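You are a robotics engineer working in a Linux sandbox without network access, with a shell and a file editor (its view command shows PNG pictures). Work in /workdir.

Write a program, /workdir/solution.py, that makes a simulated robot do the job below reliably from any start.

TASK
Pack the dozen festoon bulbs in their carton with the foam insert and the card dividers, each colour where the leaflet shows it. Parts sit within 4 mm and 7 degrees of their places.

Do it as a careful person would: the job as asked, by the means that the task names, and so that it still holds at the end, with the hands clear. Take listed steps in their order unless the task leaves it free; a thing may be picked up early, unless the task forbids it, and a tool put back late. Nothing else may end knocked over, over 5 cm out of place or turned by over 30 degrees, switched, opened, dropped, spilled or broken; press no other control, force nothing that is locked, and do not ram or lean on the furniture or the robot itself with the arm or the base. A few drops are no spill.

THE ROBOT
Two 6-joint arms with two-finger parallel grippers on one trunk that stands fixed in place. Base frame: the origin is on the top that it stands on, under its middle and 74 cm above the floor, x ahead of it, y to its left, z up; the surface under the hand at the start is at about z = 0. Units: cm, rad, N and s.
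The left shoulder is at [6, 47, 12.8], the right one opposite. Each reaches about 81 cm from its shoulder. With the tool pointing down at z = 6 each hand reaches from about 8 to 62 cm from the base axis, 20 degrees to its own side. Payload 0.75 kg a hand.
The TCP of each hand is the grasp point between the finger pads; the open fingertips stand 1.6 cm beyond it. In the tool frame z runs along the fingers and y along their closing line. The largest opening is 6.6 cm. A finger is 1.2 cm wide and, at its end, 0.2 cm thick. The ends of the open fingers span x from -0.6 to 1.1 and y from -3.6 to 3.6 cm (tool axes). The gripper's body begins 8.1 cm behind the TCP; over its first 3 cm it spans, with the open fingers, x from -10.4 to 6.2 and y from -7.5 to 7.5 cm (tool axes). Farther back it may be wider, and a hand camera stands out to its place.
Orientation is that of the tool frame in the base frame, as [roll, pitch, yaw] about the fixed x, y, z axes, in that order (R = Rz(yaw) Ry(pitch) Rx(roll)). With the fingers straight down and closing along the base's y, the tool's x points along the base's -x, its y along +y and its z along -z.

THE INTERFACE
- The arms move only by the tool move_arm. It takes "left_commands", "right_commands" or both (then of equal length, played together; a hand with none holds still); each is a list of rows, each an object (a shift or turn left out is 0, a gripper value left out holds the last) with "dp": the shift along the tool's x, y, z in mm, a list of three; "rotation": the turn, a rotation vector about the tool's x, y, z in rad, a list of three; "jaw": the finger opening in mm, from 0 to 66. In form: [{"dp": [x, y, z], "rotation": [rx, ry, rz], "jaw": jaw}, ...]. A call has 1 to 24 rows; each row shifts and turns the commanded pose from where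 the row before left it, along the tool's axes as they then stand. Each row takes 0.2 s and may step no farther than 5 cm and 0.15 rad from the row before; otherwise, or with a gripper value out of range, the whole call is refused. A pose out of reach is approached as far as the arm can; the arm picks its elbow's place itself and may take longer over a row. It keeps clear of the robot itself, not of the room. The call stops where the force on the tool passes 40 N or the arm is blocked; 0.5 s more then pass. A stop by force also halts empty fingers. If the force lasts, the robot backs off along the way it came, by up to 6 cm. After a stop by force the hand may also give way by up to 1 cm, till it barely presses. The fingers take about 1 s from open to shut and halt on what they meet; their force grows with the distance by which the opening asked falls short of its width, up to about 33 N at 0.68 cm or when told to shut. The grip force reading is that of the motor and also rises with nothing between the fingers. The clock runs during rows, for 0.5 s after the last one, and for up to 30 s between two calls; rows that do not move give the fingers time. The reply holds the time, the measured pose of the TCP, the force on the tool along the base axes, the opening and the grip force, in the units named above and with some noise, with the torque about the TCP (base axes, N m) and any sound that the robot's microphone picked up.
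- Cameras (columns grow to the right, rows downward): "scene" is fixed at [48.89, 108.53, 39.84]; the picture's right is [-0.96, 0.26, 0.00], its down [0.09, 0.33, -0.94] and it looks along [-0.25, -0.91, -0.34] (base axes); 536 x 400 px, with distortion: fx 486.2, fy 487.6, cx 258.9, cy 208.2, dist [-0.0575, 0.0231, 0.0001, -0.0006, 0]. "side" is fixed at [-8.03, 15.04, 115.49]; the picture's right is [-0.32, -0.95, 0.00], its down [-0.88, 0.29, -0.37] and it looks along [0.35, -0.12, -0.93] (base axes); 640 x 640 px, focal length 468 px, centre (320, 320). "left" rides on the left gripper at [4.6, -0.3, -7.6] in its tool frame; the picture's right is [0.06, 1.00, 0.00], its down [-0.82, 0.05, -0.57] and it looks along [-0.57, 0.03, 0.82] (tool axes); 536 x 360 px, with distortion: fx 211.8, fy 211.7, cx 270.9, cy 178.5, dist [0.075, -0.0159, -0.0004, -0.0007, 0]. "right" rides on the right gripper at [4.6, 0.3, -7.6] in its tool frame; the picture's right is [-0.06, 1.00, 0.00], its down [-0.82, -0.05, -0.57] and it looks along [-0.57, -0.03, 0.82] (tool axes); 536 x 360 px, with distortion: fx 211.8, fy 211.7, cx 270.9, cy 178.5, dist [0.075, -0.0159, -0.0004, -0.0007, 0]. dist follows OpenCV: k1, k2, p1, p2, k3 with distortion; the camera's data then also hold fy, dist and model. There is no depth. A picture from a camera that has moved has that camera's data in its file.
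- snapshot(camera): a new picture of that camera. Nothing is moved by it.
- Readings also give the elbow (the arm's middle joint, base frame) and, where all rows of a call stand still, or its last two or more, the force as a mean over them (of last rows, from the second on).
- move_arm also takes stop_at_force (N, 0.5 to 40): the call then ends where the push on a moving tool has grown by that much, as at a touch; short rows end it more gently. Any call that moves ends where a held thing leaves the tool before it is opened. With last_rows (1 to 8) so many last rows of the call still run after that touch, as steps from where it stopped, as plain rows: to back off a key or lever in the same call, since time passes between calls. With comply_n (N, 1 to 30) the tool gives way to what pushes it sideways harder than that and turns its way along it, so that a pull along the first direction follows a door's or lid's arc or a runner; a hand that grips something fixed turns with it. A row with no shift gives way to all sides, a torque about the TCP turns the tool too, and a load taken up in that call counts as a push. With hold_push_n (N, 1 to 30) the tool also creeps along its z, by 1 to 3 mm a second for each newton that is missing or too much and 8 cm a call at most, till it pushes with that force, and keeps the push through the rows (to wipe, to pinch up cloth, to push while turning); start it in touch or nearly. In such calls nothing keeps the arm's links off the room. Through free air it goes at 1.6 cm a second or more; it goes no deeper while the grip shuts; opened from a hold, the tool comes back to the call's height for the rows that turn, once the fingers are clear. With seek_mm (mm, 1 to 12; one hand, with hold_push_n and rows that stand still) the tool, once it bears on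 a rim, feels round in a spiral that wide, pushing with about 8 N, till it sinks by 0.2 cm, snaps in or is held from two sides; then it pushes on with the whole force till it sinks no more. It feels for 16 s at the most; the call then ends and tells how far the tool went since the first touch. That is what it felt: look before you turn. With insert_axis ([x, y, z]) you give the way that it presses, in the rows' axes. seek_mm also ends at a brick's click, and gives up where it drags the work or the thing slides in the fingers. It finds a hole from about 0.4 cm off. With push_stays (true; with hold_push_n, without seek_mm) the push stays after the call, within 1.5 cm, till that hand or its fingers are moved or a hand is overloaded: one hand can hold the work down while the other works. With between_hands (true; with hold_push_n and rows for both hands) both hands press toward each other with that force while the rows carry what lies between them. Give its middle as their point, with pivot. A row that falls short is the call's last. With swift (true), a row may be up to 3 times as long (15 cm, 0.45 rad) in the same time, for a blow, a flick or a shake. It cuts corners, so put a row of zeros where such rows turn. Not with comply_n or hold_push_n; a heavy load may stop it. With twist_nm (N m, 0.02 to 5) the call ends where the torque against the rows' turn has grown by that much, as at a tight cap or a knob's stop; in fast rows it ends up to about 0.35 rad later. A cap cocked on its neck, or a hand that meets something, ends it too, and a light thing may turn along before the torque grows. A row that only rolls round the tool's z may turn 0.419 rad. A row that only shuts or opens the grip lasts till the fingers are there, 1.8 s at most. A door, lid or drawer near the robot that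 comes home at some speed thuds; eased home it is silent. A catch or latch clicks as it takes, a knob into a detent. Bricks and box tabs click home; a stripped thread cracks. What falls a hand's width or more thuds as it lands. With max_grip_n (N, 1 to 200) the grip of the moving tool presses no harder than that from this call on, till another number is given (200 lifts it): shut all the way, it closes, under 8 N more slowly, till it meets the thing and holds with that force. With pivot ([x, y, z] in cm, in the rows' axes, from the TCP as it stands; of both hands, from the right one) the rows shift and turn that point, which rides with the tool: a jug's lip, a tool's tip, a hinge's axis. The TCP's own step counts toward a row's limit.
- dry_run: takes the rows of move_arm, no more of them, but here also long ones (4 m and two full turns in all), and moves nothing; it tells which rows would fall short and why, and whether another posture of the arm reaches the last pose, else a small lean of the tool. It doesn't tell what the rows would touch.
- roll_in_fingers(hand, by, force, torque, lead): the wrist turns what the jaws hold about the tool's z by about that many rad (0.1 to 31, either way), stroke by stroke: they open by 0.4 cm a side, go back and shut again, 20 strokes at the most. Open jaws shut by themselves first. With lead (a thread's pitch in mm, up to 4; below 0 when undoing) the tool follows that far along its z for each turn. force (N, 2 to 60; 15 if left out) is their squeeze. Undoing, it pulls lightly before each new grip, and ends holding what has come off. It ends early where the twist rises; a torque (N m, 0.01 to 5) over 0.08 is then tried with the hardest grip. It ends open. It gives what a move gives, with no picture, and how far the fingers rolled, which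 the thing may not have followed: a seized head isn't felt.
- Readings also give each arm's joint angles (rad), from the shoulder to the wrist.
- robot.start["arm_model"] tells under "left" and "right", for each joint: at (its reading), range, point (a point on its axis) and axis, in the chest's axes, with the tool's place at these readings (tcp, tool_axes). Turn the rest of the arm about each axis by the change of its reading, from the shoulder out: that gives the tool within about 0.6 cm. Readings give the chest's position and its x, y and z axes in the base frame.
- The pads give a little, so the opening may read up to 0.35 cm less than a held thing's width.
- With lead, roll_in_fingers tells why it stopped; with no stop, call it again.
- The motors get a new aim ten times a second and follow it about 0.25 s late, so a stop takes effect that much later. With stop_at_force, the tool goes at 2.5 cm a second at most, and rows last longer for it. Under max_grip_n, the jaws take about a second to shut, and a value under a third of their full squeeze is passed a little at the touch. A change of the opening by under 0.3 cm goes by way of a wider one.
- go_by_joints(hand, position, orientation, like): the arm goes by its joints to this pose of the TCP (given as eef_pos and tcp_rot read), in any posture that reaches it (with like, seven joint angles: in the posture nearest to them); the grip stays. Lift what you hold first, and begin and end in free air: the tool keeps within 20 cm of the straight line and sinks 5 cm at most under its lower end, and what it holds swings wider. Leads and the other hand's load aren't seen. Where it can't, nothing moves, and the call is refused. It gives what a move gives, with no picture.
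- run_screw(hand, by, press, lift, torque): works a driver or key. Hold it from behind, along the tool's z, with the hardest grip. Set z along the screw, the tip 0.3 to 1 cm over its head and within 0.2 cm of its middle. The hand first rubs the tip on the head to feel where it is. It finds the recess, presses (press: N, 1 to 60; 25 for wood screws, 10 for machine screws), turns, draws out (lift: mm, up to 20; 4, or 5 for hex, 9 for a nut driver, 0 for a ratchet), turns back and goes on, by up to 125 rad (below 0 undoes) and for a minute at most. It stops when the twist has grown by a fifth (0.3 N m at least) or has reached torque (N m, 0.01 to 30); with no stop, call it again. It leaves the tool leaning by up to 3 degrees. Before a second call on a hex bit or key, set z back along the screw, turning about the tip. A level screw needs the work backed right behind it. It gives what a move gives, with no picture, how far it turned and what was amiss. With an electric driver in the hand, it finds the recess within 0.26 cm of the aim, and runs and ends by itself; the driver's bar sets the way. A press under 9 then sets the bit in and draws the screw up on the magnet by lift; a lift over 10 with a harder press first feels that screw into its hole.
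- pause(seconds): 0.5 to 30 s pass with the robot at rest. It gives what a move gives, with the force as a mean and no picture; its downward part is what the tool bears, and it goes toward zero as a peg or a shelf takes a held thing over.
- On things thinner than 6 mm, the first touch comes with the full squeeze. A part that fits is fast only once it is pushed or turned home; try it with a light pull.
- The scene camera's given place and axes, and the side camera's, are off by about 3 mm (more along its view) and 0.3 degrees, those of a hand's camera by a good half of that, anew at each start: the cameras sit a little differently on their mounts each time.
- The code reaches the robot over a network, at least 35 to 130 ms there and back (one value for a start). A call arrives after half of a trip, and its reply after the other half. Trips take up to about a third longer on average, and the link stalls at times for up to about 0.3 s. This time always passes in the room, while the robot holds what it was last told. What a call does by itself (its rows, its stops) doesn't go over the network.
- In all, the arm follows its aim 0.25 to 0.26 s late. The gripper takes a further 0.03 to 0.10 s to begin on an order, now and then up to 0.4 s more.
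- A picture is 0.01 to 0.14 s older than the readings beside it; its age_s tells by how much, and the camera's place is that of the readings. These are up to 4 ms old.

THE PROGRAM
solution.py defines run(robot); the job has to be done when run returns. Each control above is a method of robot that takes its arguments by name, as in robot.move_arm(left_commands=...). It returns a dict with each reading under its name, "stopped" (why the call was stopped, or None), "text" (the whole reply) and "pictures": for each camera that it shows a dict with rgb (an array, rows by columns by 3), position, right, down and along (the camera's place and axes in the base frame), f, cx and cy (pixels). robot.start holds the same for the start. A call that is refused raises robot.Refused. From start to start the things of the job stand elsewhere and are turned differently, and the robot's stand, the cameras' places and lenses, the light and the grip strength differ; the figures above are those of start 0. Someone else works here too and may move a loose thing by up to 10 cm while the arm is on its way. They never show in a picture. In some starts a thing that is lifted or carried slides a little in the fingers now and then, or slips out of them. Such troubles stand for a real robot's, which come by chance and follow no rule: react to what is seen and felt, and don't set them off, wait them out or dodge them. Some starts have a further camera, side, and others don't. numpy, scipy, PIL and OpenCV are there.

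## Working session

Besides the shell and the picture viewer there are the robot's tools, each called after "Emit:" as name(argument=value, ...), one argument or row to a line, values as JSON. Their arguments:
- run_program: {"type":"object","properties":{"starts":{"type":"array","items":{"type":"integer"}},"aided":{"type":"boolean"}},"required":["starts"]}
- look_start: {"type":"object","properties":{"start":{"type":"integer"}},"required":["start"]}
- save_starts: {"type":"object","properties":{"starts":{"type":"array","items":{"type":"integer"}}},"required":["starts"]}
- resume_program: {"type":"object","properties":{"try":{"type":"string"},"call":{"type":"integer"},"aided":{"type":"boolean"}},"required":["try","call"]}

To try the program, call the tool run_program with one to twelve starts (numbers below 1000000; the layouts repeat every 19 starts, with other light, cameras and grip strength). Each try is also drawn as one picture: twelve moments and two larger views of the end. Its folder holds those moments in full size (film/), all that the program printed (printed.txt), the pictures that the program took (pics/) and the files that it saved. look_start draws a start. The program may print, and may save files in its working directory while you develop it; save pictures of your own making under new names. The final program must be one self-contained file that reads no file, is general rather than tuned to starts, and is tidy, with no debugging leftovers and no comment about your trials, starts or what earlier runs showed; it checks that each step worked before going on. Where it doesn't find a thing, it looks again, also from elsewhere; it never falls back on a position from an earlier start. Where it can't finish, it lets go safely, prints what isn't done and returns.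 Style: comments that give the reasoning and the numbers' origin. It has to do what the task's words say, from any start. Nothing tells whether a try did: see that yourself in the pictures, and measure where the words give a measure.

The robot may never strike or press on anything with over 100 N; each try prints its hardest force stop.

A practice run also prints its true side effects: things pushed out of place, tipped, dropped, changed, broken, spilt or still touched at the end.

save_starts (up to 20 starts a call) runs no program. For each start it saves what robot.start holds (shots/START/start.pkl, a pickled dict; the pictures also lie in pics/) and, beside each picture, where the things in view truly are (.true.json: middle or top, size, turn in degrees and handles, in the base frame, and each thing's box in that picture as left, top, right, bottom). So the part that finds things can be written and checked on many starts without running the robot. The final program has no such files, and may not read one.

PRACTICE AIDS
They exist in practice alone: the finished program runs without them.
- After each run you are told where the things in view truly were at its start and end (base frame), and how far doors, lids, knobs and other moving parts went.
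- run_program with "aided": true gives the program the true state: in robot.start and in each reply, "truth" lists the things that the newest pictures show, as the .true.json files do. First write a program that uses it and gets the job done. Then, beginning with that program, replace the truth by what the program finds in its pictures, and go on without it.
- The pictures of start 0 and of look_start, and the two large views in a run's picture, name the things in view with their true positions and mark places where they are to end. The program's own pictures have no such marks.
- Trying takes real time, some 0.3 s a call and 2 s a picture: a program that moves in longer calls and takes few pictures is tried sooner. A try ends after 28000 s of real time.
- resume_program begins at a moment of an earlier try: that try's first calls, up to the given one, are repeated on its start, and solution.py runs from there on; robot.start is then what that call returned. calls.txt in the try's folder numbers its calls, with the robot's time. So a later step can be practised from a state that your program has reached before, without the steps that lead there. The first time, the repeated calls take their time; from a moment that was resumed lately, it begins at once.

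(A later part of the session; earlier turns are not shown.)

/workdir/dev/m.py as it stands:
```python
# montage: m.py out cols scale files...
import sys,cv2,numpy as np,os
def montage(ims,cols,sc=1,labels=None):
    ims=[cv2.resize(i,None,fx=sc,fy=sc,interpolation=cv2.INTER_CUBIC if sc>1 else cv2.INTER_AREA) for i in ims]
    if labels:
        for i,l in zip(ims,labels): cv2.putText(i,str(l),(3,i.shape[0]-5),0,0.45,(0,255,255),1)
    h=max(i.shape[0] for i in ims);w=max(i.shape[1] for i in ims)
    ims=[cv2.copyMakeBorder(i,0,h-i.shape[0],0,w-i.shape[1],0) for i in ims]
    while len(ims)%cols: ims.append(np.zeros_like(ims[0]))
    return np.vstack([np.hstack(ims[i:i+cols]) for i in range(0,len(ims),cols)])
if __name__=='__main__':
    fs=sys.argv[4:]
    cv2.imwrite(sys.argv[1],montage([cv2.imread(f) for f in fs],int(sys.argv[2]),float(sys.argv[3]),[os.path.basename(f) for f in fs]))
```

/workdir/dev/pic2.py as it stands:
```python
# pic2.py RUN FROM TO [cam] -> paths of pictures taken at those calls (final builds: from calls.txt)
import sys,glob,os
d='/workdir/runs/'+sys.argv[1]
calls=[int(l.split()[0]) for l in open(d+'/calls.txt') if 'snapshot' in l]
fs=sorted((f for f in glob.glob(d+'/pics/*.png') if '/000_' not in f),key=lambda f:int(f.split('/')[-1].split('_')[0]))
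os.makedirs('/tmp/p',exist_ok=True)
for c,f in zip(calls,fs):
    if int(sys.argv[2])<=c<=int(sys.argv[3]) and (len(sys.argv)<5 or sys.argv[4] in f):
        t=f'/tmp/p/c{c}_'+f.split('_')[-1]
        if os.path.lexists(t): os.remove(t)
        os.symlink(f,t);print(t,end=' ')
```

Emit:
run_program(
  starts=[213,214,215,216,217,218,219,220,221,222],
  aided=true,
)

```text
start 213: the program ran to its end; ended at 1231 s after 776 calls; force stops 0; side effects: none; picture: runs/033_start213/film.png
truly, at the start (base frame, cm): foam insert middle [36.0, 47.7, 1.3], turned -146.0 degrees; long divider middle [36.0, 19.6, 3.5], turned 0.0 degrees; long divider middle [36.0, 16.0, 3.5], turned 0.0 degrees; short divider middle [36.0, 30.4, 3.0], turned 0.0 degrees; short divider middle [36.0, 26.8, 3.0], turned 0.0 degrees; short divider middle [36.0, 23.2, 3.0], turned 0.0 degrees; red festoon bulb middle [45.1, -48.2, 3.9], turned -105.0 degrees; yellow festoon bulb middle [26.8, -47.3, 3.9], turned -96.0 degrees; green festoon bulb middle [40.9, -39.2, 4.3], turned -176.0 degrees; blue festoon bulb middle [57.4, -30.4, 3.9], turned 26.0 degrees; green festoon bulb middle [40.9, -32.0, 4.3], turned -82.0 degrees; blue festoon bulb middle [12.4, -29.0, 3.9], turned 180.0 degrees; red festoon bulb middle [27.3, -32.0, 4.3], turned 12.0 degrees; yellow festoon bulb middle [66.6, -42.0, 3.9], turned -36.0 degrees; yellow festoon bulb middle [19.1, -15.0, 3.9], turned -96.0 degrees; red festoon bulb middle [19.3, -28.4, 3.9], turned -166.0 degrees
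truly, at the end (base frame, cm): foam insert middle [35.9, -2.1, 1.7], turned 90.0 degrees; long divider middle [32.9, -2.1, 4.6], turned -89.0 degrees; long divider middle [39.0, -2.0, 4.6], turned -89.0 degrees; short divider middle [35.9, 4.1, 5.1], turned 0.0 degrees; short divider middle [36.0, -2.1, 5.1], turned 1.0 degrees; short divider middle [36.0, -8.1, 5.1], turned -179.0 degrees; red festoon bulb middle [42.0, 7.1, 4.3], turned -56.0 degrees; yellow festoon bulb middle [29.8, 7.2, 4.3], turned 12.0 degrees; green festoon bulb middle [42.0, -5.0, 4.3], turned -146.0 degrees; blue festoon bulb middle [35.8, 1.0, 4.3], turned 68.0 degrees; green festoon bulb middle [35.8, 7.1, 4.3], turned -57.0 degrees; blue festoon bulb middle [29.9, -5.3, 4.3], turned 96.0 degrees; red festoon bulb middle [36.0, -5.1, 4.3], turned 23.0 degrees; yellow festoon bulb middle [36.0, -11.1, 4.3], turned -101.0 degrees; yellow festoon bulb middle [42.1, 1.1, 4.3], turned -121.0 degrees; red festoon bulb middle [29.8, 1.0, 4.3], turned 100.0 degrees
424 TESTDROP blue bulb [ 6.1 -9.   8.9]
Trying again: test drop.
483 TESTDROP blue bulb [ 21.2 -27.3  16.6]
Trying again: test drop.
Trying again: the red bulb is not where it was.
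The carton is packed.
calls 776 real 1406 s

start 214: the program ran to its end; ended at 3440 s after 1311 calls; force stops 1, the hardest at 40 N; side effects: bulb carton tipped; picture: runs/033_start214/film.png
truly, at the start (base frame, cm): foam insert middle [35.9, 47.0, 1.3], turned -98.0 degrees; long divider middle [36.0, 19.6, 3.5], turned 0.0 degrees; long divider middle [36.0, 16.0, 3.5], turned 0.0 degrees; short divider middle [36.0, 30.4, 3.0], turned 0.0 degrees; short divider middle [36.0, 26.8, 3.0], turned 0.0 degrees; short divider middle [36.0, 23.2, 3.0], turned 0.0 degrees; red festoon bulb middle [55.9, -50.0, 3.9], turned 112.0 degrees; yellow festoon bulb middle [34.1, -32.0, 4.3], turned -81.0 degrees; green festoon bulb middle [17.3, -14.8, 3.9], turned -50.0 degrees; blue festoon bulb middle [38.6, -45.9, 3.9], turned 54.0 degrees; green festoon bulb middle [20.5, -5.2, 3.9], turned -2.0 degrees; blue festoon bulb middle [7.8, -17.8, 3.9], turned 112.0 degrees; red festoon bulb middle [21.6, -46.5, 1.9], turned 125.0 degrees; yellow festoon bulb middle [8.1, -26.8, 3.9], turned 129.0 degrees; yellow festoon bulb middle [34.1, -24.8, 4.3], turned 106.0 degrees; red festoon bulb middle [28.2, -51.0, 3.9], turned 32.0 degrees
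truly, at the end (base frame, cm): foam insert middle [55.1, -2.0, 8.2], turned -95.0 degrees; long divider middle [55.0, -1.8, 12.5], turned 85.0 degrees; long divider middle [51.0, -1.6, 7.9], turned 85.0 degrees; short divider middle [52.1, -7.7, 10.5], turned 177.0 degrees; short divider middle [52.6, -1.7, 10.5], turned 177.0 degrees; short divider middle [52.0, 4.5, 11.5], turned -5.0 degrees; red festoon bulb middle [48.2, -10.7, 5.1], turned -56.0 degrees; yellow festoon bulb middle [48.6, -4.7, 5.1], turned 94.0 degrees; green festoon bulb middle [36.1, 9.8, 2.5], turned 149.0 degrees; blue festoon bulb middle [43.9, -3.6, 1.9], turned -164.0 degrees; green festoon bulb middle [30.3, -11.5, 1.9], turned 138.0 degrees; blue festoon bulb middle [38.6, -5.2, 1.9], turned -176.0 degrees; red festoon bulb middle [28.1, -6.8, 1.9], turned 38.0 degrees; yellow festoon bulb middle [30.3, 7.8, 1.9], turned -124.0 degrees; yellow festoon bulb middle [51.5, 26.7, 1.9], turned -56.0 degrees; red festoon bulb middle [46.8, 22.4, 1.9], turned 100.0 degrees
ut of reach.
Trying again: the yellow bulb is out of reach.
Trying again: the green bulb is out of reach.
Trying again: the red bulb is not where it was.
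Trying again: the green bulb is out of reach.
Looking again: the red bulb is not to be seen in its place.
Trying again: the yellow bulb is not where it was.
Trying again: the blue bulb is out of reach.
Trying again: there is no room to grip the red bulb.
Trying again: the blue bulb is out of reach.
Trying again: the yellow bulb is out of reach.
Looking again: the red bulb is not to be seen in its place.
Trying again: the yellow bulb is not where it was.
Trying again: the red bulb is out of reach.
Trying again: the blue bulb is out of reach.
Looking again: the blue bulb is not to be seen in its place.
Trying again: the red bulb is not where it was.
Trying again: the yellow bulb is out of reach.
Trying again: the green bulb is out of reach.
Trying again: the blue bulb is out of reach.
Trying again: there is no room to grip the blue bulb.
Trying again: the blue bulb is out of reach.
Looking again: the blue bulb is not to be seen in its place.
Trying again: the red bulb is not where it was.
Trying again: the blue bulb is out of reach.
Trying again: the yellow bulb is out of reach.
Trying again: the green bulb is out of reach.
Trying again: the blue bulb is out of reach.
Trying again: the blue bulb is out of reach.
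Looking again: the green bulb is not to be seen in its place.
Looking again: the green bulb is not to be seen in its place.
Trying again: the red bulb is out of reach.
Looking again: the green bulb is not to be seen in its place.
Trying again: the yellow bulb is out of reach.
Looking again: the green bulb is not to be seen in its place.
Trying again: the blue bulb is out of reach.
Looking again: the green bulb is not to be seen in its place.
Trying again: the green bulb is out of reach.
Looking again: the green bulb is not to be seen in its place.
Trying again: the blue bulb is out of reach.
Looking again: the green bulb is not to be seen in its place.
Trying again: the blue bulb is out of reach.
Looking again: the green bulb is not to be seen in its place.
Trying again: the blue bulb is out of reach.
Looking again: the green bulb is not to be seen in its place.
Trying again: the red bulb is out of reach.
Looking again: the green bulb is not to be seen in its place.
Trying again: the green bulb is out of reach.
Not packed: a yellow bulb, a red bulb, a blue bulb, a green bulb.
calls 1311 real 4211 s

start 215: the program ran to its end; ended at 1131 s after 757 calls; force stops 0; side effects: none; picture: runs/033_start215/film.png
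truly, at the start (base frame, cm): foam insert middle [32.2, 53.4, 1.3], turned 105.0 degrees; long divider middle [36.0, 24.6, 3.5], turned 0.0 degrees; long divider middle [36.0, 21.0, 3.5], turned 0.0 degrees; short divider middle [36.0, 35.4, 3.0], turned 0.0 degrees; short divider middle [36.0, 31.8, 3.0], turned 0.0 degrees; short divider middle [36.0, 28.2, 3.0], turned 0.0 degrees; red festoon bulb middle [29.1, -44.4, 3.9], turned 110.0 degrees; yellow festoon bulb middle [8.0, -10.2, 3.9], turned 77.0 degrees; green festoon bulb middle [7.4, -24.4, 3.9], turned 2.0 degrees; blue festoon bulb middle [47.7, -34.2, 4.3], turned -129.0 degrees; green festoon bulb middle [16.7, -10.2, 3.9], turned 87.0 degrees; blue festoon bulb middle [60.8, -18.5, 3.9], turned 171.0 degrees; red festoon bulb middle [18.0, -2.8, 3.9], turned -48.0 degrees; yellow festoon bulb middle [18.8, -34.1, 3.9], turned 97.0 degrees; yellow festoon bulb middle [49.4, -41.9, 3.9], turned -4.0 degrees; red festoon bulb middle [37.9, -46.9, 3.9], turned 168.0 degrees
truly, at the end (base frame, cm): foam insert middle [35.9, 3.0, 1.7], turned -90.0 degrees; long divider middle [32.8, 3.0, 4.6], turned -90.0 degrees; long divider middle [38.9, 3.0, 4.6], turned -90.0 degrees; short divider middle [35.9, 9.1, 5.1], turned 0.0 degrees; short divider middle [35.9, 3.0, 5.1], turned 0.0 degrees; short divider middle [35.9, -3.1, 5.1], turned 0.0 degrees; red festoon bulb middle [29.8, 6.2, 4.3], turned -125.0 degrees; yellow festoon bulb middle [35.7, -6.2, 4.3], turned -57.0 degrees; green festoon bulb middle [29.9, -6.2, 4.3], turned -12.0 degrees; blue festoon bulb middle [42.0, -6.2, 4.3], turned 170.0 degrees; green festoon bulb middle [36.0, 12.2, 4.3], turned 33.0 degrees; blue festoon bulb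 middle [29.7, 0.0, 4.3], turned -80.0 degrees; red festoon bulb middle [42.1, 12.2, 4.3], turned -95.0 degrees; yellow festoon bulb middle [29.9, 12.2, 4.3], turned -56.0 degrees; yellow festoon bulb middle [42.1, 5.9, 4.3], turned 34.0 degrees; red festoon bulb middle [35.8, -0.1, 4.3], turned -146.0 degrees
Trying again: the long divider did not enter its slot.
445 TESTDROP blue bulb [ 6.  -9.1  9.6]
Trying again: test drop.
474 TESTDROP green bulb [-0.5  8.6 16.6]
Trying again: test drop.
The carton is packed.
calls 757 real 1334 s

start 216: the program ran to its end; ended at 1302 s after 767 calls; force stops 0; side effects: none; picture: runs/033_start216/film.png
truly, at the start (base frame, cm): foam insert middle [36.6, 49.2, 1.3], turned 129.0 degrees; long divider middle [36.0, 19.6, 3.5], turned 0.0 degrees; long divider middle [36.0, 16.0, 3.5], turned 0.0 degrees; short divider middle [36.0, 30.4, 3.0], turned 0.0 degrees; short divider middle [36.0, 26.8, 3.0], turned 0.0 degrees; short divider middle [36.0, 23.2, 3.0], turned 0.0 degrees; red festoon bulb middle [10.3, -22.4, 3.9], turned 141.0 degrees; yellow festoon bulb middle [64.2, -27.0, 3.9], turned 33.0 degrees; green festoon bulb middle [40.9, -39.2, 4.3], turned -176.0 degrees; blue festoon bulb middle [52.9, -40.7, 3.9], turned -61.0 degrees; green festoon bulb middle [36.7, -19.8, 3.9], turned 70.0 degrees; blue festoon bulb middle [47.7, -32.0, 4.3], turned -35.0 degrees; red festoon bulb middle [27.3, -32.0, 4.3], turned 12.0 degrees; yellow festoon bulb middle [19.7, -46.0, 3.9], turned 71.0 degrees; yellow festoon bulb middle [21.5, 1.3, 3.9], turned 100.0 degrees; red festoon bulb middle [40.3, -49.0, 3.9], turned 26.0 degrees
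truly, at the end (base frame, cm): foam insert middle [36.0, -1.9, 1.7], turned -90.0 degrees; long divider middle [32.9, -1.9, 4.6], turned -90.0 degrees; long divider middle [39.0, -1.9, 4.6], turned -90.0 degrees; short divider middle [36.0, 4.2, 5.1], turned 0.0 degrees; short divider middle [36.0, -1.9, 5.1], turned 0.0 degrees; short divider middle [36.0, -8.0, 5.1], turned 180.0 degrees; red festoon bulb middle [29.8, 1.2, 4.3], turned -101.0 degrees; yellow festoon bulb middle [42.0, 1.1, 4.3], turned 56.0 degrees; green festoon bulb middle [42.0, -5.1, 4.3], turned -146.0 degrees; blue festoon bulb middle [30.0, -4.9, 4.3], turned 51.0 degrees; green festoon bulb middle [36.0, 7.1, 4.3], turned 80.0 degrees; blue festoon bulb middle [42.0, -11.0, 4.3], turned -101.0 degrees; red festoon bulb middle [36.0, -5.0, 4.3], turned 22.0 degrees; yellow festoon bulb middle [29.9, 7.2, 4.3], turned -9.0 degrees; yellow festoon bulb middle [35.9, -11.0, 4.3], turned 11.0 degrees; red festoon bulb middle [42.0, 7.1, 4.3], turned 77.0 degrees
391 TESTDROP yellow bulb [6.1 3.1 8.9]
Trying again: test drop.
Trying again: the blue bulb is not where it was.
493 TESTDROP green bulb [-0.   9.1 14. ]
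Trying again: test drop.
The carton is packed.
calls 767 real 1515 s

start 217: the program ran to its end; ended at 1332 s after 823 calls; force stops 0; side effects: none; picture: runs/033_start217/film.png
truly, at the start (base frame, cm): foam insert middle [35.9, 42.3, 1.3], turned 46.0 degrees; long divider middle [36.0, 14.6, 3.5], turned 0.0 degrees; long divider middle [36.0, 11.0, 3.5], turned 0.0 degrees; short divider middle [36.0, 25.4, 3.0], turned 0.0 degrees; short divider middle [36.0, 21.8, 3.0], turned 0.0 degrees; short divider middle [36.0, 18.2, 3.0], turned 0.0 degrees; red festoon bulb middle [57.2, -31.8, 3.9], turned -86.0 degrees; yellow festoon bulb middle [45.5, -52.0, 3.9], turned -172.0 degrees; green festoon bulb middle [56.1, -40.0, 3.9], turned -146.0 degrees; blue festoon bulb middle [38.8, -51.8, 3.9], turned -89.0 degrees; green festoon bulb middle [21.6, -52.4, 3.9], turned 82.0 degrees; blue festoon bulb middle [33.2, -24.4, 3.9], turned 129.0 degrees; red festoon bulb middle [15.9, -18.0, 3.9], turned 17.0 degrees; yellow festoon bulb middle [34.1, -37.0, 4.3], turned 59.0 degrees; yellow festoon bulb middle [18.2, 5.1, 3.9], turned 60.0 degrees; red festoon bulb middle [25.1, -23.5, 3.9], turned -100.0 degrees
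truly, at the end (base frame, cm): foam insert middle [35.8, -7.0, 1.7], turned -90.0 degrees; long divider middle [32.8, -7.0, 4.6], turned -90.0 degrees; long divider middle [38.9, -7.1, 4.6], turned -90.0 degrees; short divider middle [35.8, -1.0, 5.1], turned 0.0 degrees; short divider middle [35.8, -7.1, 5.1], turned 179.0 degrees; short divider middle [35.8, -13.2, 5.1], turned 179.0 degrees; red festoon bulb middle [35.9, -10.1, 4.3], turned -86.0 degrees; yellow festoon bulb middle [35.9, -16.1, 4.3], turned 145.0 degrees; green festoon bulb middle [41.8, -10.1, 4.3], turned -108.0 degrees; blue festoon bulb middle [29.7, -10.1, 4.3], turned 56.0 degrees; green festoon bulb middle [29.7, -16.2, 4.3], turned -5.0 degrees; blue festoon bulb middle [35.8, -4.0, 4.3], turned 134.0 degrees; red festoon bulb middle [29.9, -3.9, 4.3], turned -35.0 degrees; yellow festoon bulb middle [29.7, 2.1, 4.3], turned 172.0 degrees; yellow festoon bulb middle [41.9, -4.0, 4.3], turned 30.0 degrees; red festoon bulb middle [41.9, 2.0, 4.3], turned -104.0 degrees
347 TESTDROP red bulb [-15.7  -5.1  19.3]
Trying again: test drop.
616 TESTDROP yellow bulb [-0.2 -9.2 11.1]
Trying again: test drop.
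The carton is packed.
calls 823 real 1573 s

start 218: the program ran to its end; ended at 3570 s after 1386 calls; force stops 0; side effects: none; picture: runs/033_start218/film.png
truly, at the start (base frame, cm): foam insert middle [34.7, 50.1, 1.3], turned -139.0 degrees; long divider middle [36.0, 19.6, 3.5], turned 0.0 degrees; long divider middle [36.0, 16.0, 3.5], turned 0.0 degrees; short divider middle [36.0, 30.4, 3.0], turned 0.0 degrees; short divider middle [36.0, 26.8, 3.0], turned 0.0 degrees; short divider middle [36.0, 23.2, 3.0], turned 0.0 degrees; red festoon bulb middle [27.3, -39.2, 4.3], turned 90.0 degrees; yellow festoon bulb middle [34.1, -39.2, 4.3], turned 137.0 degrees; green festoon bulb middle [20.0, -44.9, 3.9], turned 120.0 degrees; blue festoon bulb middle [18.8, -34.5, 3.9], turned 139.0 degrees; green festoon bulb middle [40.9, -32.0, 4.3], turned -82.0 degrees; blue festoon bulb middle [59.9, -27.9, 3.9], turned 36.0 degrees; red festoon bulb middle [9.8, -10.6, 3.9], turned -27.0 degrees; yellow festoon bulb middle [33.4, -48.5, 3.9], turned 174.0 degrees; yellow festoon bulb middle [15.0, -2.6, 3.9], turned 19.0 degrees; red festoon bulb middle [49.3, -19.7, 3.9], turned -67.0 degrees
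truly, at the end (base frame, cm): foam insert middle [35.8, -2.1, 1.7], turned 90.0 degrees; long divider middle [32.8, -2.0, 4.6], turned -90.0 degrees; long divider middle [38.9, -2.0, 4.6], turned -90.0 degrees; short divider middle [35.9, 4.1, 5.1], turned 1.0 degrees; short divider middle [35.9, -2.0, 5.1], turned 1.0 degrees; short divider middle [35.9, -8.1, 5.1], turned -180.0 degrees; red festoon bulb middle [29.8, 0.9, 4.3], turned -154.0 degrees; yellow festoon bulb middle [35.8, -11.1, 4.3], turned 79.0 degrees; green festoon bulb middle [41.2, 7.5, 6.1], turned 85.0 degrees; blue festoon bulb middle [29.9, -5.2, 4.3], turned 78.0 degrees; green festoon bulb middle [41.9, -5.2, 4.3], turned -57.0 degrees; blue festoon bulb middle [35.7, 1.0, 4.3], turned 15.0 degrees; red festoon bulb middle [35.4, 7.2, 4.3], turned -56.0 degrees; yellow festoon bulb middle [29.6, 7.1, 4.3], turned -139.0 degrees; yellow festoon bulb middle [42.0, 1.0, 4.3], turned -11.0 degrees; red festoon bulb middle [35.7, -5.1, 4.3], turned -56.0 degrees
331 TESTDROP red bulb [-2.8  8.7 19.1]
Trying again: test drop.
Trying again: the red bulb is out of reach.
Trying again: the red bulb is out of reach.
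Trying again: the red bulb is out of reach.
Trying again: the red bulb is out of reach.
Trying again: the red bulb is out of reach.
Trying again: the red bulb is out of reach.
Trying again: the red bulb is out of reach.
Trying again: the red bulb is out of reach.
Trying again: the red bulb is out of reach.
Trying again: the red bulb is out of reach.
Trying again: the red bulb is out of reach.
Trying again: the red bulb is out of reach.
Trying again: the red bulb is out of reach.
Trying again: the red bulb is out of reach.
Trying again: the right arm was stopped: stopped in row 9 (right hand): the held thing left the tool; the commanded pose is now the measured one.
Trying again: the red bulb is out of reach.
Trying again: the red bulb is out of reach.
Trying again: the red bulb is out of reach.
Trying again: the red bulb is out of reach.
Trying again: the red bulb is out of reach.
Trying again: the red bulb is out of reach.
Trying again: the red bulb is out of reach.
Trying again: the red bulb is out of reach.
Trying again: the red bulb is out of reach.
Trying again: the red bulb is out of reach.
Trying again: the red bulb is out of reach.
Trying again: the red bulb is out of reach.
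Trying again: the red bulb is out of reach.
Trying again: the red bulb is out of reach.
Not packed: a red bulb, a green bulb.
calls 1386 real 3410 s

start 219: the program ran to its end; ended at 1230 s after 782 calls; force stops 0; side effects: none; picture: runs/033_start219/film.png
truly, at the start (base frame, cm): foam insert middle [32.7, 49.6, 1.3], turned 147.0 degrees; long divider middle [36.0, 19.6, 3.5], turned 0.0 degrees; long divider middle [36.0, 16.0, 3.5], turned 0.0 degrees; short divider middle [36.0, 30.4, 3.0], turned 0.0 degrees; short divider middle [36.0, 26.8, 3.0], turned 0.0 degrees; short divider middle [36.0, 23.2, 3.0], turned 0.0 degrees; red festoon bulb middle [21.6, -14.4, 3.9], turned 123.0 degrees; yellow festoon bulb middle [62.2, -32.7, 3.9], turned 167.0 degrees; green festoon bulb middle [42.3, -51.9, 3.9], turned -6.0 degrees; blue festoon bulb middle [26.8, -48.6, 3.9], turned -72.0 degrees; green festoon bulb middle [8.7, -26.1, 3.9], turned -92.0 degrees; blue festoon bulb middle [50.7, -50.1, 3.9], turned -158.0 degrees; red festoon bulb middle [10.0, -14.9, 3.9], turned 100.0 degrees; yellow festoon bulb middle [34.1, -32.0, 4.3], turned 59.0 degrees; yellow festoon bulb middle [20.0, -47.3, 3.9], turned 177.0 degrees; red festoon bulb middle [35.4, -49.0, 3.9], turned -170.0 degrees
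truly, at the end (base frame, cm): foam insert middle [35.8, -2.1, 1.7], turned -90.0 degrees; long divider middle [32.8, -2.1, 4.6], turned -90.0 degrees; long divider middle [38.8, -2.1, 4.6], turned -90.0 degrees; short divider middle [35.8, 4.0, 5.1], turned 0.0 degrees; short divider middle [35.8, -2.1, 5.1], turned 0.0 degrees; short divider middle [35.8, -8.2, 5.1], turned -180.0 degrees; red festoon bulb middle [41.8, 7.1, 4.3], turned 101.0 degrees; yellow festoon bulb middle [29.7, 7.0, 4.3], turned 134.0 degrees; green festoon bulb middle [41.8, -5.1, 4.3], turned 47.0 degrees; blue festoon bulb middle [29.6, -5.1, 4.3], turned 99.0 degrees; green festoon bulb middle [35.9, 7.1, 4.3], turned -57.0 degrees; blue festoon bulb middle [35.7, 0.9, 4.3], turned -108.0 degrees; red festoon bulb middle [35.7, -5.2, 4.3], turned 59.0 degrees; yellow festoon bulb middle [41.8, 1.1, 4.3], turned 79.0 degrees; yellow festoon bulb middle [35.8, -11.3, 4.3], turned -26.0 degrees; red festoon bulb middle [29.8, 1.0, 4.3], turned -34.0 degrees
Trying again: the yellow bulb is not where it was.
The carton is packed.
calls 782 real 1521 s

start 220: the program ran to its end; ended at 1851 s after 900 calls; force stops 0; side effects: none; picture: runs/033_start220/film.png
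truly, at the start (base frame, cm): foam insert middle [32.3, 51.5, 1.3], turned 18.0 degrees; long divider middle [31.0, 24.6, 3.5], turned 0.0 degrees; long divider middle [31.0, 21.0, 3.5], turned 0.0 degrees; short divider middle [31.0, 35.4, 3.0], turned 0.0 degrees; short divider middle [31.0, 31.8, 3.0], turned 0.0 degrees; short divider middle [31.0, 28.2, 3.0], turned 0.0 degrees; red festoon bulb middle [22.3, -34.2, 4.3], turned 90.0 degrees; yellow festoon bulb middle [29.1, -34.2, 4.3], turned 137.0 degrees; green festoon bulb middle [15.7, -27.8, 3.9], turned 34.0 degrees; blue festoon bulb middle [35.8, -48.3, 3.9], turned 137.0 degrees; green festoon bulb middle [5.4, -23.0, 3.9], turned -176.0 degrees; blue festoon bulb middle [60.2, -35.8, 3.9], turned 178.0 degrees; red festoon bulb middle [27.1, -45.7, 3.9], turned -35.0 degrees; yellow festoon bulb middle [14.3, -14.0, 3.9], turned -8.0 degrees; yellow festoon bulb middle [60.7, -20.0, 3.9], turned -95.0 degrees; red festoon bulb middle [15.1, 5.3, 3.9], turned 13.0 degrees
truly, at the end (base frame, cm): foam insert middle [30.8, 3.0, 1.7], turned -90.0 degrees; long divider middle [27.8, 3.1, 4.6], turned -90.0 degrees; long divider middle [34.0, 3.1, 4.6], turned -90.0 degrees; short divider middle [30.9, 9.2, 5.1], turned 0.0 degrees; short divider middle [30.9, 3.1, 5.1], turned 0.0 degrees; short divider middle [30.9, -3.0, 5.1], turned 0.0 degrees; red festoon bulb middle [24.8, 6.1, 4.3], turned 98.0 degrees; yellow festoon bulb middle [24.7, 12.1, 4.3], turned 95.0 degrees; green festoon bulb middle [24.6, -6.1, 4.3], turned 45.0 degrees; blue festoon bulb middle [24.7, 0.0, 4.3], turned -84.0 degrees; green festoon bulb middle [31.0, 12.6, 4.3], turned -34.0 degrees; blue festoon bulb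 middle [37.1, -5.7, 4.3], turned 125.0 degrees; red festoon bulb middle [30.8, 0.3, 4.3], turned -17.0 degrees; yellow festoon bulb middle [30.7, -6.0, 5.6], turned -167.0 degrees; yellow festoon bulb middle [37.1, 6.5, 4.3], turned -78.0 degrees; red festoon bulb middle [37.1, 12.6, 4.3], turned -12.0 degrees
500 TESTDROP blue bulb [ 0.4  2.4 16.2]
Trying again: test drop.
563 TESTDROP yellow bulb [-2.3 -8.7 17.5]
Trying again: test drop.
Looking again: the yellow bulb is not home.
Trying again: the yellow bulb is out of reach.
Looking again: the yellow bulb is not home.
Trying again: the yellow bulb is not where it was.
Looking again: the yellow bulb is not home.
Trying again: there is no room to grip the yellow bulb.
Looking again: the yellow bulb is not home.
Trying again: the yellow bulb did not enter its hole.
Looking again: the yellow bulb is not home.
Trying again: the yellow bulb is out of reach.
Looking again: the yellow bulb is not home.
Trying again: the yellow bulb is not between the fingers.
Looking again: the yellow bulb is not home.
Trying again: there is no room to grip the yellow bulb.
Looking again: the yellow bulb is not home.
Trying again: the yellow bulb is not where it was.
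Looking again: the yellow bulb is not home.
Trying again: there is no room to grip the yellow bulb.
Looking again: the yellow bulb is not home.
Trying again: there is no room to grip the yellow bulb.
Looking again: the yellow bulb is not home.
Trying again: there is no room to grip the yellow bulb.
Looking again: the yellow bulb is not home.
Trying again: there is no room to grip the yellow bulb.
Looking again: the yellow bulb is not home.
Trying again: there is no room to grip the yellow bulb.
Looking again: the yellow bulb is not home.
Trying again: the yellow bulb is not between the fingers.
Not packed: a yellow bulb.
calls 900 real 2715 s

start 221: the program ran to its end; ended at 1246 s after 807 calls; force stops 0; side effects: none; picture: runs/033_start221/film.png
truly, at the start (base frame, cm): foam insert middle [30.2, 51.7, 1.3], turned 99.0 degrees; long divider middle [36.0, 24.6, 3.5], turned 0.0 degrees; long divider middle [36.0, 21.0, 3.5], turned 0.0 degrees; short divider middle [36.0, 35.4, 3.0], turned 0.0 degrees; short divider middle [36.0, 31.8, 3.0], turned 0.0 degrees; short divider middle [36.0, 28.2, 3.0], turned 0.0 degrees; red festoon bulb middle [37.0, -42.8, 3.9], turned 12.0 degrees; yellow festoon bulb middle [34.1, -34.2, 4.3], turned 137.0 degrees; green festoon bulb middle [44.8, -45.7, 3.9], turned 114.0 degrees; blue festoon bulb middle [58.9, -41.3, 3.9], turned -91.0 degrees; green festoon bulb middle [19.2, -26.6, 3.9], turned 148.0 degrees; blue festoon bulb middle [66.1, -23.4, 3.9], turned 103.0 degrees; red festoon bulb middle [27.3, -27.0, 4.3], turned 12.0 degrees; yellow festoon bulb middle [34.1, -27.0, 4.3], turned 59.0 degrees; yellow festoon bulb middle [27.3, -44.6, 3.9], turned -62.0 degrees; red festoon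 bulb middle [19.8, -2.4, 3.9], turned 100.0 degrees
truly, at the end (base frame, cm): foam insert middle [35.8, 2.9, 1.7], turned -90.0 degrees; long divider middle [32.8, 3.1, 4.6], turned -90.0 degrees; long divider middle [38.8, 2.9, 4.6], turned -90.0 degrees; short divider middle [35.8, 9.1, 5.1], turned -1.0 degrees; short divider middle [35.8, 3.0, 5.1], turned -1.0 degrees; short divider middle [35.8, -3.1, 5.1], turned -1.0 degrees; red festoon bulb middle [36.0, -0.1, 4.3], turned 55.0 degrees; yellow festoon bulb middle [42.0, 5.9, 4.3], turned 144.0 degrees; green festoon bulb middle [35.8, 12.1, 4.3], turned 159.0 degrees; blue festoon bulb middle [42.0, -6.1, 4.3], turned -167.0 degrees; green festoon bulb middle [29.8, -6.2, 4.3], turned 100.0 degrees; blue festoon bulb middle [29.8, -0.1, 4.3], turned -143.0 degrees; red festoon bulb middle [29.8, 5.9, 4.3], turned 56.0 degrees; yellow festoon bulb middle [35.8, -6.2, 4.3], turned -11.0 degrees; yellow festoon bulb middle [29.7, 12.0, 4.3], turned -37.0 degrees; red festoon bulb middle [41.9, 12.1, 4.3], turned 86.0 degrees
421 TESTDROP blue bulb [ 30.3 -26.3   9.8]
Trying again: test drop.
444 TESTDROP blue bulb [ 23.1 -39.5  19. ]
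Trying again: test drop.
The carton is packed.
calls 807 real 1502 s

start 222: the program ran to its end; ended at 1317 s after 811 calls; force stops 0; side effects: none; picture: runs/033_start222/film.png
truly, at the start (base frame, cm): foam insert middle [42.7, 47.8, 1.3], turned 103.0 degrees; long divider middle [36.0, 19.6, 3.5], turned 0.0 degrees; long divider middle [36.0, 16.0, 3.5], turned 0.0 degrees; short divider middle [36.0, 30.4, 3.0], turned 0.0 degrees; short divider middle [36.0, 26.8, 3.0], turned 0.0 degrees; short divider middle [36.0, 23.2, 3.0], turned 0.0 degrees; red festoon bulb middle [61.6, -40.9, 3.9], turned -135.0 degrees; yellow festoon bulb middle [44.9, -45.1, 3.9], turned -27.0 degrees; green festoon bulb middle [13.1, -19.7, 3.9], turned -39.0 degrees; blue festoon bulb middle [36.3, -51.1, 3.9], turned 87.0 degrees; green festoon bulb middle [27.1, -51.9, 3.9], turned 3.0 degrees; blue festoon bulb middle [53.2, -35.6, 3.9], turned 88.0 degrees; red festoon bulb middle [36.2, -20.0, 3.9], turned 142.0 degrees; yellow festoon bulb middle [34.1, -32.0, 4.3], turned 59.0 degrees; yellow festoon bulb middle [59.7, -31.1, 3.9], turned 81.0 degrees; red festoon bulb middle [7.9, -32.2, 1.9], turned 31.0 degrees
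truly, at the end (base frame, cm): foam insert middle [35.8, -2.2, 1.7], turned -90.0 degrees; long divider middle [32.8, -2.0, 4.6], turned -90.0 degrees; long divider middle [38.9, -2.0, 4.6], turned -90.0 degrees; short divider middle [35.8, 4.0, 5.1], turned 0.0 degrees; short divider middle [35.9, -2.1, 5.1], turned 0.0 degrees; short divider middle [35.9, -8.2, 5.1], turned 180.0 degrees; red festoon bulb middle [41.8, 7.0, 4.3], turned -97.0 degrees; yellow festoon bulb middle [29.6, 7.0, 4.3], turned 103.0 degrees; green festoon bulb middle [29.8, -11.4, 4.3], turned 20.0 degrees; blue festoon bulb middle [29.6, -5.2, 4.3], turned -127.0 degrees; green festoon bulb middle [35.8, 6.9, 4.3], turned 59.0 degrees; blue festoon bulb middle [41.9, -11.3, 4.3], turned 32.0 degrees; red festoon bulb middle [35.8, -5.2, 4.3], turned 117.0 degrees; yellow festoon bulb middle [35.7, -11.4, 4.3], turned -12.0 degrees; yellow festoon bulb middle [41.8, 0.9, 4.3], turned 109.0 degrees; red festoon bulb middle [29.6, 0.8, 4.3], turned -174.0 degrees
333 TESTDROP red bulb [  0.4 -18.    9.1]
Trying again: test drop.
454 TESTDROP blue bulb [ 6.4 -9.6 16.3]
Trying again: test drop.
Trying again: the fingers did not get round the red bulb.
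Trying again: the red bulb is not where it was.
The carton is packed.
calls 811 real 1532 s
```

```bash
cd /workdir; head -30 runs/033_start214/printed.txt | cut -c1-200; grep -n "TROUBLE in pack\|!! \|TESTDROP\|BLOCKED\|SLID" runs/033_start214/log.txt | grep -v "dry\|fall short\|reach every\|None \[" | head -30 | cut -c1-190
```

```text
Trying again: the blue bulb is not where it was.
484 TESTDROP green bulb [-15.3  -2.8  14.8]
Trying again: test drop.
641 TESTDROP yellow bulb [-9.1  8.1 17.4]
Trying again: test drop.
Looking again: the yellow bulb is not home.
Trying again: the right arm was stopped: stopped in row 8 (right hand): the force on the tool passed its limit at 40 N (the readings are from after the stop); the commanded pose is now the measured on
Trying again: the blue bulb is out of reach.
Trying again: the green bulb is out of reach.
Trying again: the blue bulb is out of reach.
Looking again: the yellow bulb is not to be seen in its place.
Trying again: there is no room to grip the yellow bulb.
Trying again: there is no room to grip the yellow bulb.
Looking again: the yellow bulb is not to be seen in its place.
Trying again: the blue bulb is out of reach.
Looking again: the yellow bulb is not to be seen in its place.
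Trying again: the green bulb is out of reach.
Looking again: the yellow bulb is not to be seen in its place.
Trying again: the blue bulb is out of reach.
Looking again: the yellow bulb is not to be seen in its place.
Trying again: the green bulb is out of reach.
Looking again: the yellow bulb is not to be seen in its place.
Trying again: the blue bulb is out of reach.
Trying again: the yellow bulb is out of reach.
Trying again: the green bulb is out of reach.
Trying again: the red bulb is not where it was.
Trying again: the green bulb is out of reach.
Looking again: the red bulb is not to be seen in its place.
Trying again: the yellow bulb is not where it was.
Trying again: the blue bulb is out of reach.
717:430 TROUBLE in pack_bulb the blue bulb is not where it was
810:484 TESTDROP
817:486 TROUBLE in pack_bulb test drop
1088:641 TESTDROP
1092:643 TROUBLE in pack_bulb test drop
1188:679 !! stopped in row 8 (right hand): the force on the tool passed its limit at 40 N (the readings are from after the stop); the commanded pose is now the measured one ['stopped in row 
1190:679 TROUBLE in pack_bulb the right arm was stopped: stopped in row 8 (right hand): the force on the tool passed its limit at 40 N (the readings are from after the stop); the commanded p
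1230:705 TROUBLE in pack_bulb the blue bulb is out of reach
1301:738 TROUBLE in pack_bulb the green bulb is out of reach
1316:741 TROUBLE in pack_bulb the blue bulb is out of reach
1413:779 TROUBLE in pack_bulb there is no room to grip the yellow bulb
1429:785 TROUBLE in pack_bulb there is no room to grip the yellow bulb
1512:811 SLID yellow bulb 0.29 0.84 -0.01 0.31 / 4.1 -63.2 -4.1 proud 3.66
1565:842 TROUBLE in pack_bulb the blue bulb is out of reach
1589:847 TROUBLE in pack_bulb the green bulb is out of reach
1614:853 TROUBLE in pack_bulb the blue bulb is out of reach
1638:858 TROUBLE in pack_bulb the green bulb is out of reach
1663:864 TROUBLE in pack_bulb the blue bulb is out of reach
1674:865 TROUBLE in pack_bulb the yellow bulb is out of reach
1685:866 TROUBLE in pack_bulb the green bulb is out of reach
1702:870 TROUBLE in pack_bulb the red bulb is not where it was
1713:871 TROUBLE in pack_bulb the green bulb is out of reach
1862:938 TROUBLE in pack_bulb the yellow bulb is not where it was
1879:943 TROUBLE in pack_bulb the blue bulb is out of reach
1895:946 TROUBLE in pack_bulb there is no room to grip the red bulb
1911:950 TROUBLE in pack_bulb the blue bulb is out of reach
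1976:980 TROUBLE in pack_bulb the yellow bulb is out of reach
2015:1000 SLID red bulb 0.83 -0.06 0.00 -0.09 / -0.2 4.3 0.0 proud 10.33
2093:1030 TROUBLE in pack_bulb the yellow bulb is not where it was
2109:1035 TROUBLE in pack_bulb the red bulb is out of reach
```

```bash
cd /workdir; sed -n 1120,1192p runs/033_start214/log.txt | grep -v "> \(recover\|rise\|travel\|hold\)\|!! None" | cut -c1-175; F="$(python3 dev/pic2.py 033_start214 650 690)"; python3 dev/m.py /tmp/m.png 4 .7 $F
```

```text
658 steer 1 miss [0.18 -0.04 0.06] max 0.20 F [0.6 3.6 3.7]
659 jaw [(5.47, 0.1)]
660 FIT ri ca88 lo58 lo62 sh64 sh79 sh68 fo78 ye94 | right -8.37 9.79 11.76 / -179.8 20.0 -172.8 d[0.02 0.01 -0.04] 0.1 | yello -6.93 9.98 7.73 / 0.0 0.0 0.0 d[-0.02 0.01 0.02
661 mv right 4 dq [-3.42 -11.62 24.91 -0.54 -19.75 0.32] dp [0.17 -0.12 -0.08] F [-0.7 -1.7 1.7] w 5.47
662 mv right 1 dq [-3.23 -1.15 0.75 2.25 0.3 -4.93] dp [0.13 -0.08 0.03] F [-1.1 -2.2 -1.7] w 5.47
663 mv right 1 dq [0.26 -1.37 8.17 -5.21 -6.7 3.95] dp [0.07 -0.04 -0.14] F [-3.8 -10.1 -3.1] w 5.47
664 mv right 1 dq [0.97 -0.81 -1.68 -3.18 4.14 0.91] dp [-0.01 -0.04 0.11] F [-4.3 -13.1 -2.1] w 5.47
664 steer 4 miss [0.01 -0.04 0.09] max 0.13 F [-4.3 -13.1 -2.1]
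665 FIT ri ca88 lo68 lo77 sh90 sh79 ye93 | right -7.06 10.02 8.57 / -179.2 20.1 -172.6 d[-0.07 -0.02 -0. ] 0.1 | yello -6.91 10.00 7.71 / -0.0 0.0 -0.0 d[0.02 0.02 -0.02] 0.0
665 steer 0 miss [0.1 -0. 0.07] max 0.15 F [-4.3 -13.1 -2.1]
666 jaw [(4.85, 13.4)]
667 FIT ri ca84 lo63 lo50 sh89 sh76 ye87 | yello -6.92 9.97 7.75 / -0.1 0.0 -0.1 d[-0.02 -0.03 0.04] 0.2
668 mv right 7 dq [5.28 1.01 -8.12 -2.13 2.74 4.44] dp [-0.23 0.17 0.2 ] F [-5.5 -15.4 -6.4] w 4.9
669 mv right 5 dq [-1.13 1.18 -3.92 3.07 6.83 -5.58] dp [-0.02 -0.08 0.02] F [6. 15.9 0.8] w 4.95
670 mv right 19 dq [1.8 -18.22 -3.36 1.11 -0.36 -0.19] dp [-0.18 -0.14 1.01] F [4.5 10.2 -0.9] w 5.04
671 mv right 20 dq [-9.54 25.8 15.16 -13.05 -5.52 -12.82] dp [0.76 -0.27 -2.06] F [-6.2 -3.3 9.6] w 4.32
673 FIT ri+le ca5 tr3 lo0 lo14 sh19 sh10 sh1 fo0 ye0 | yello -6.75 9.38 18.34 / -6.0 -3.9 127.9 d[0. 0. 0.] 0.0
673 FIT ri+le ca5 tr3 lo0 lo14 sh15 sh8 sh3 fo0 ye2 | yello -6.75 9.38 18.34 / -6.0 -3.9 127.9 d[0. 0. 0.] 0.0
673 FIT ri+le ca5 tr3 lo0 lo14 sh17 sh8 sh1 fo0 | yello -6.75 9.38 18.34 / -6.0 -3.9 127.9 d[0. 0. 0.] 0.0
673 FIT ri+le ca7 tr3 lo0 lo15 sh27 sh15 sh5 fo0 | yello -6.75 9.38 18.34 / -6.0 -3.9 127.9 d[0. 0. 0.] 0.0
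673 FIT ri+le ca10 tr0 lo71 lo19 sh21 sh58 sh1 fo0 | yello -6.74 9.38 18.34 / -6.0 -3.9 127.9 d[0. 0. -0.] 0.0
673 FIT ri+le ca5 tr3 lo0 lo14 sh17 sh10 sh1 fo0 ye0 | yello -6.75 9.38 18.34 / -6.0 -3.9 127.9 d[0. 0. 0.] 0.0
673 FIT ri+le ca4 tr3 lo0 lo8 sh17 sh8 sh1 fo0 ye2 | yello -6.75 9.38 18.34 / -6.0 -3.9 127.9 d[0. 0. 0.] 0.0
673 FIT ri+le ca4 tr3 lo0 lo11 sh17 sh8 sh1 fo0 ye2 | yello -6.75 9.38 18.34 / -6.0 -3.9 127.9 d[0. 0. 0.] 0.0
673 FIT ri+le ca5 tr3 lo0 lo14 sh17 sh10 sh1 fo0 | yello -6.75 9.38 18.34 / -6.0 -3.9 127.9 d[0. 0. 0.] 0.0
673 FIT ri+le ca7 tr6 lo0 lo15 sh25 sh15 sh5 fo0 | yello -6.75 9.38 18.34 / -6.0 -3.9 127.9 d[0. 0. 0.] 0.0
673 FIT ri+le ca10 tr0 lo71 lo19 sh21 sh58 sh3 fo0 | yello -6.74 9.38 18.34 / -6.0 -3.9 127.9 d[0. 0. 0.] 0.0
673 FIT ri+le ca4 tr3 lo0 lo8 sh17 sh8 sh1 fo0 ye2 | yello -6.75 9.38 18.34 / -6.0 -3.9 127.9 d[0. 0. 0.] 0.0
673 FIT ri+le ca5 tr3 lo0 lo14 sh17 sh10 sh1 fo0 ye0 | yello -6.75 9.38 18.34 / -3.7 -26.5 130.1 d[0. 0. 0.] 0.0
673 FIT ri+le ca5 tr3 lo0 lo14 sh17 sh10 sh1 fo0 | yello -6.75 9.38 18.34 / -3.7 -26.5 130.1 d[0. 0. 0.] 0.0
673 FIT ri+le ca6 tr6 lo0 lo15 sh25 sh15 sh5 fo0 | yello -6.75 9.38 18.34 / -3.7 -26.5 130.1 d[0. 0. 0.] 0.0
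673 FIT ri+le ca9 tr0 lo71 lo17 sh21 sh58 sh1 fo0 | yello -6.74 9.38 18.34 / -3.7 -26.5 130.1 d[0. 0. 0.] 0.0
673 FIT ri+le ca5 tr3 lo0 lo14 sh17 sh10 sh1 fo0 ye0 | yello -6.75 9.38 18.34 / -3.7 -26.5 130.1 d[0. 0. 0.] 0.0
673 FIT ri+le ca5 tr3 lo0 lo14 sh15 sh10 sh1 fo0 ye4 | yello -6.75 9.38 18.34 / -9.3 18.6 124.7 d[0. 0. 0.] 0.0
673 FIT ri+le ca5 tr3 lo0 lo11 sh15 sh13 sh3 fo0 | yello -6.75 9.38 18.34 / -9.3 18.6 124.7 d[0. 0. 0.] 0.0
673 FIT ri+le ca5 tr3 lo0 lo16 sh26 sh8 sh0 fo0 | yello -6.75 9.38 18.34 / -9.3 18.6 124.7 d[0. 0. 0.] 0.0
673 FIT ri+le ca10 tr0 lo78 lo19 sh32 sh42 sh1 fo0 | yello -6.74 9.38 18.34 / -9.3 18.6 124.7 d[0. 0. 0.] 0.0
673 FIT ri+le ca5 tr3 lo0 lo14 sh15 sh10 sh1 fo0 ye4 | yello -6.75 9.38 18.34 / -9.3 18.6 124.7 d[0. 0. 0.] 0.0
673 FIT ri+le ca5 tr3 lo0 lo14 sh17 sh10 sh1 fo0 ye7 | yello -6.75 9.38 18.34 / -1.8 -49.2 131.7 d[0. 0. 0.] 0.0
673 FIT ri+le ca5 tr3 lo0 lo14 sh17 sh10 sh1 fo0 | yello -6.75 9.38 18.34 / -1.8 -49.2 131.7 d[0. 0. 0.] 0.0
673 FIT ri+le ca6 tr6 lo0 lo15 sh25 sh15 sh5 fo0 | yello -6.75 9.38 18.34 / -1.8 -49.2 131.7 d[0. 0. 0.] 0.0
673 FIT ri+le ca9 tr0 lo71 lo17 sh21 sh58 sh1 fo0 | yello -6.74 9.38 18.34 / -1.8 -49.2 131.7 d[0. 0. 0.] 0.0
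673 FIT ri+le ca5 tr3 lo0 lo14 sh15 sh12 sh1 fo0 ye4 | yello -6.75 9.38 18.34 / -1.8 -49.2 131.7 d[0. 0. 0.] 0.0
673 FIT ri+le ca5 tr3 lo0 lo11 sh19 sh10 sh1 fo0 ye5 | yello -6.75 9.38 18.34 / -15.1 40.8 119.0 d[0. 0. 0.] 0.0
673 FIT ri+le ca6 tr3 lo0 lo14 sh17 sh8 sh1 fo0 | yello -6.75 9.38 18.34 / -15.1 40.8 119.0 d[0. 0. 0.] 0.0
673 FIT ri+le ca5 tr3 lo0 lo10 sh32 sh8 sh0 fo0 | yello -6.75 9.38 18.34 / -15.1 40.8 119.0 d[0. 0. 0.] 0.0
673 FIT ri+le ca12 tr0 lo78 lo17 sh21 sh38 sh1 fo0 | yello -6.74 9.38 18.34 / -15.1 40.8 119.0 d[0. 0. 0.] 0.0
673 FIT ri+le ca5 tr3 lo0 lo14 sh15 sh10 sh1 fo0 ye5 | yello -6.75 9.38 18.34 / -15.1 40.8 119.0 d[0. 0. 0.] 0.0
673 FIT ri+le ca6 tr3 lo0 lo14 sh12 sh12 sh1 fo0 ye9 | yello -6.75 9.38 18.34 / 0.3 -72.0 132.6 d[0. 0. 0.] 0.0
673 FIT ri+le ca5 tr3 lo0 lo14 sh17 sh10 sh1 fo0 | yello -6.75 9.38 18.34 / 0.3 -72.0 132.6 d[0. 0. 0.] 0.0
673 FIT ri+le ca6 tr6 lo0 lo15 sh25 sh15 sh5 fo0 | yello -6.75 9.38 18.34 / 0.3 -72.0 132.6 d[0. 0. 0.] 0.0
673 FIT ri+le ca9 tr0 lo71 lo17 sh21 sh58 sh1 fo0 | yello -6.74 9.38 18.34 / 0.3 -72.0 132.6 d[0. 0. 0.] 0.0
673 FIT ri+le ca6 tr3 lo0 lo14 sh15 sh12 sh1 fo0 ye9 | yello -6.75 9.38 18.34 / 0.3 -72.0 132.6 d[0. 0. 0.] 0.0
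673 FIT ri+le ca6 tr3 lo0 lo14 sh17 sh10 sh1 fo0 ye4 | yello -6.75 9.38 18.34 / -29.1 62.0 105.1 d[0. 0. 0.] 0.0
673 FIT ri+le ca6 tr3 lo0 lo14 sh17 sh12 sh3 fo0 | yello -6.75 9.38 18.34 / -29.1 62.0 105.1 d[0. 0. 0.] 0.0
673 FIT ri+le ca6 tr6 lo0 lo11 sh26 sh12 sh0 fo0 | yello -6.75 9.38 18.34 / -29.1 62.0 105.1 d[0. 0. 0.] 0.0
673 FIT ri+le ca11 tr0 lo78 lo19 sh23 sh42 sh1 fo0 | yello -6.74 9.38 18.34 / -29.1 62.0 105.1 d[0. 0. 0.] 0.0
673 FIT ri+le ca6 tr3 lo0 lo14 sh17 sh10 sh1 fo0 ye4 | yello -6.75 9.38 18.34 / -29.1 62.0 105.1 d[0. 0. 0.] 0.0
673 TRACK yellow bulb 0.04 0.00 0.00 -0.00 / 0.0 0.0 0.0 proud 12.41
674 mv right 10 dq [-15.76 79.25 39.76 -22.65 -5.73 12.1 ] dp [0.96 -0.99 -6.03] F [-7.7 2.9 37.1] w 2.92
675 mv right 7 dq [-22.87 84.44 23.07 -26.54 5.52 14.44] dp [1.42 -1.16 -5.85] F [-13.2 -4.2 30.4] w 2.44
676 mv right 7 dq [-25.88 80.03 30.16 -27.86 -2.62 15.24] dp [1.63 -1.2 -5.81] F [-12.6 -3.9 29.3] w 2.07
677 mv right 7 dq [-28.85 82.97 20.83 -32.51 3.09 11.18] dp [1.88 -1.28 -5.73] F [-13.5 -2. 31.6] w 1.45
678 mv right 7 dq [-34.09 75.1 34.13 -32.83 -6.44 1.58] dp [2.16 -1.42 -5.68] F [-21.1 -12.7 26.2] w 0.99
679 !! stopped in row 8 (right hand): the force on the tool passed its limit at 40 N (the readings are from after the stop); the commanded pose is now the measured one ['stopp
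679 TROUBLE in hold the right arm was stopped: stopped in row 8 (right hand): the force on the tool passed its limit at 40 N (the readings are from after the stop); the comman
679 TROUBLE in pack_bulb the right arm was stopped: stopped in row 8 (right hand): the force on the tool passed its limit at 40 N (the readings are from after the stop); the c
```

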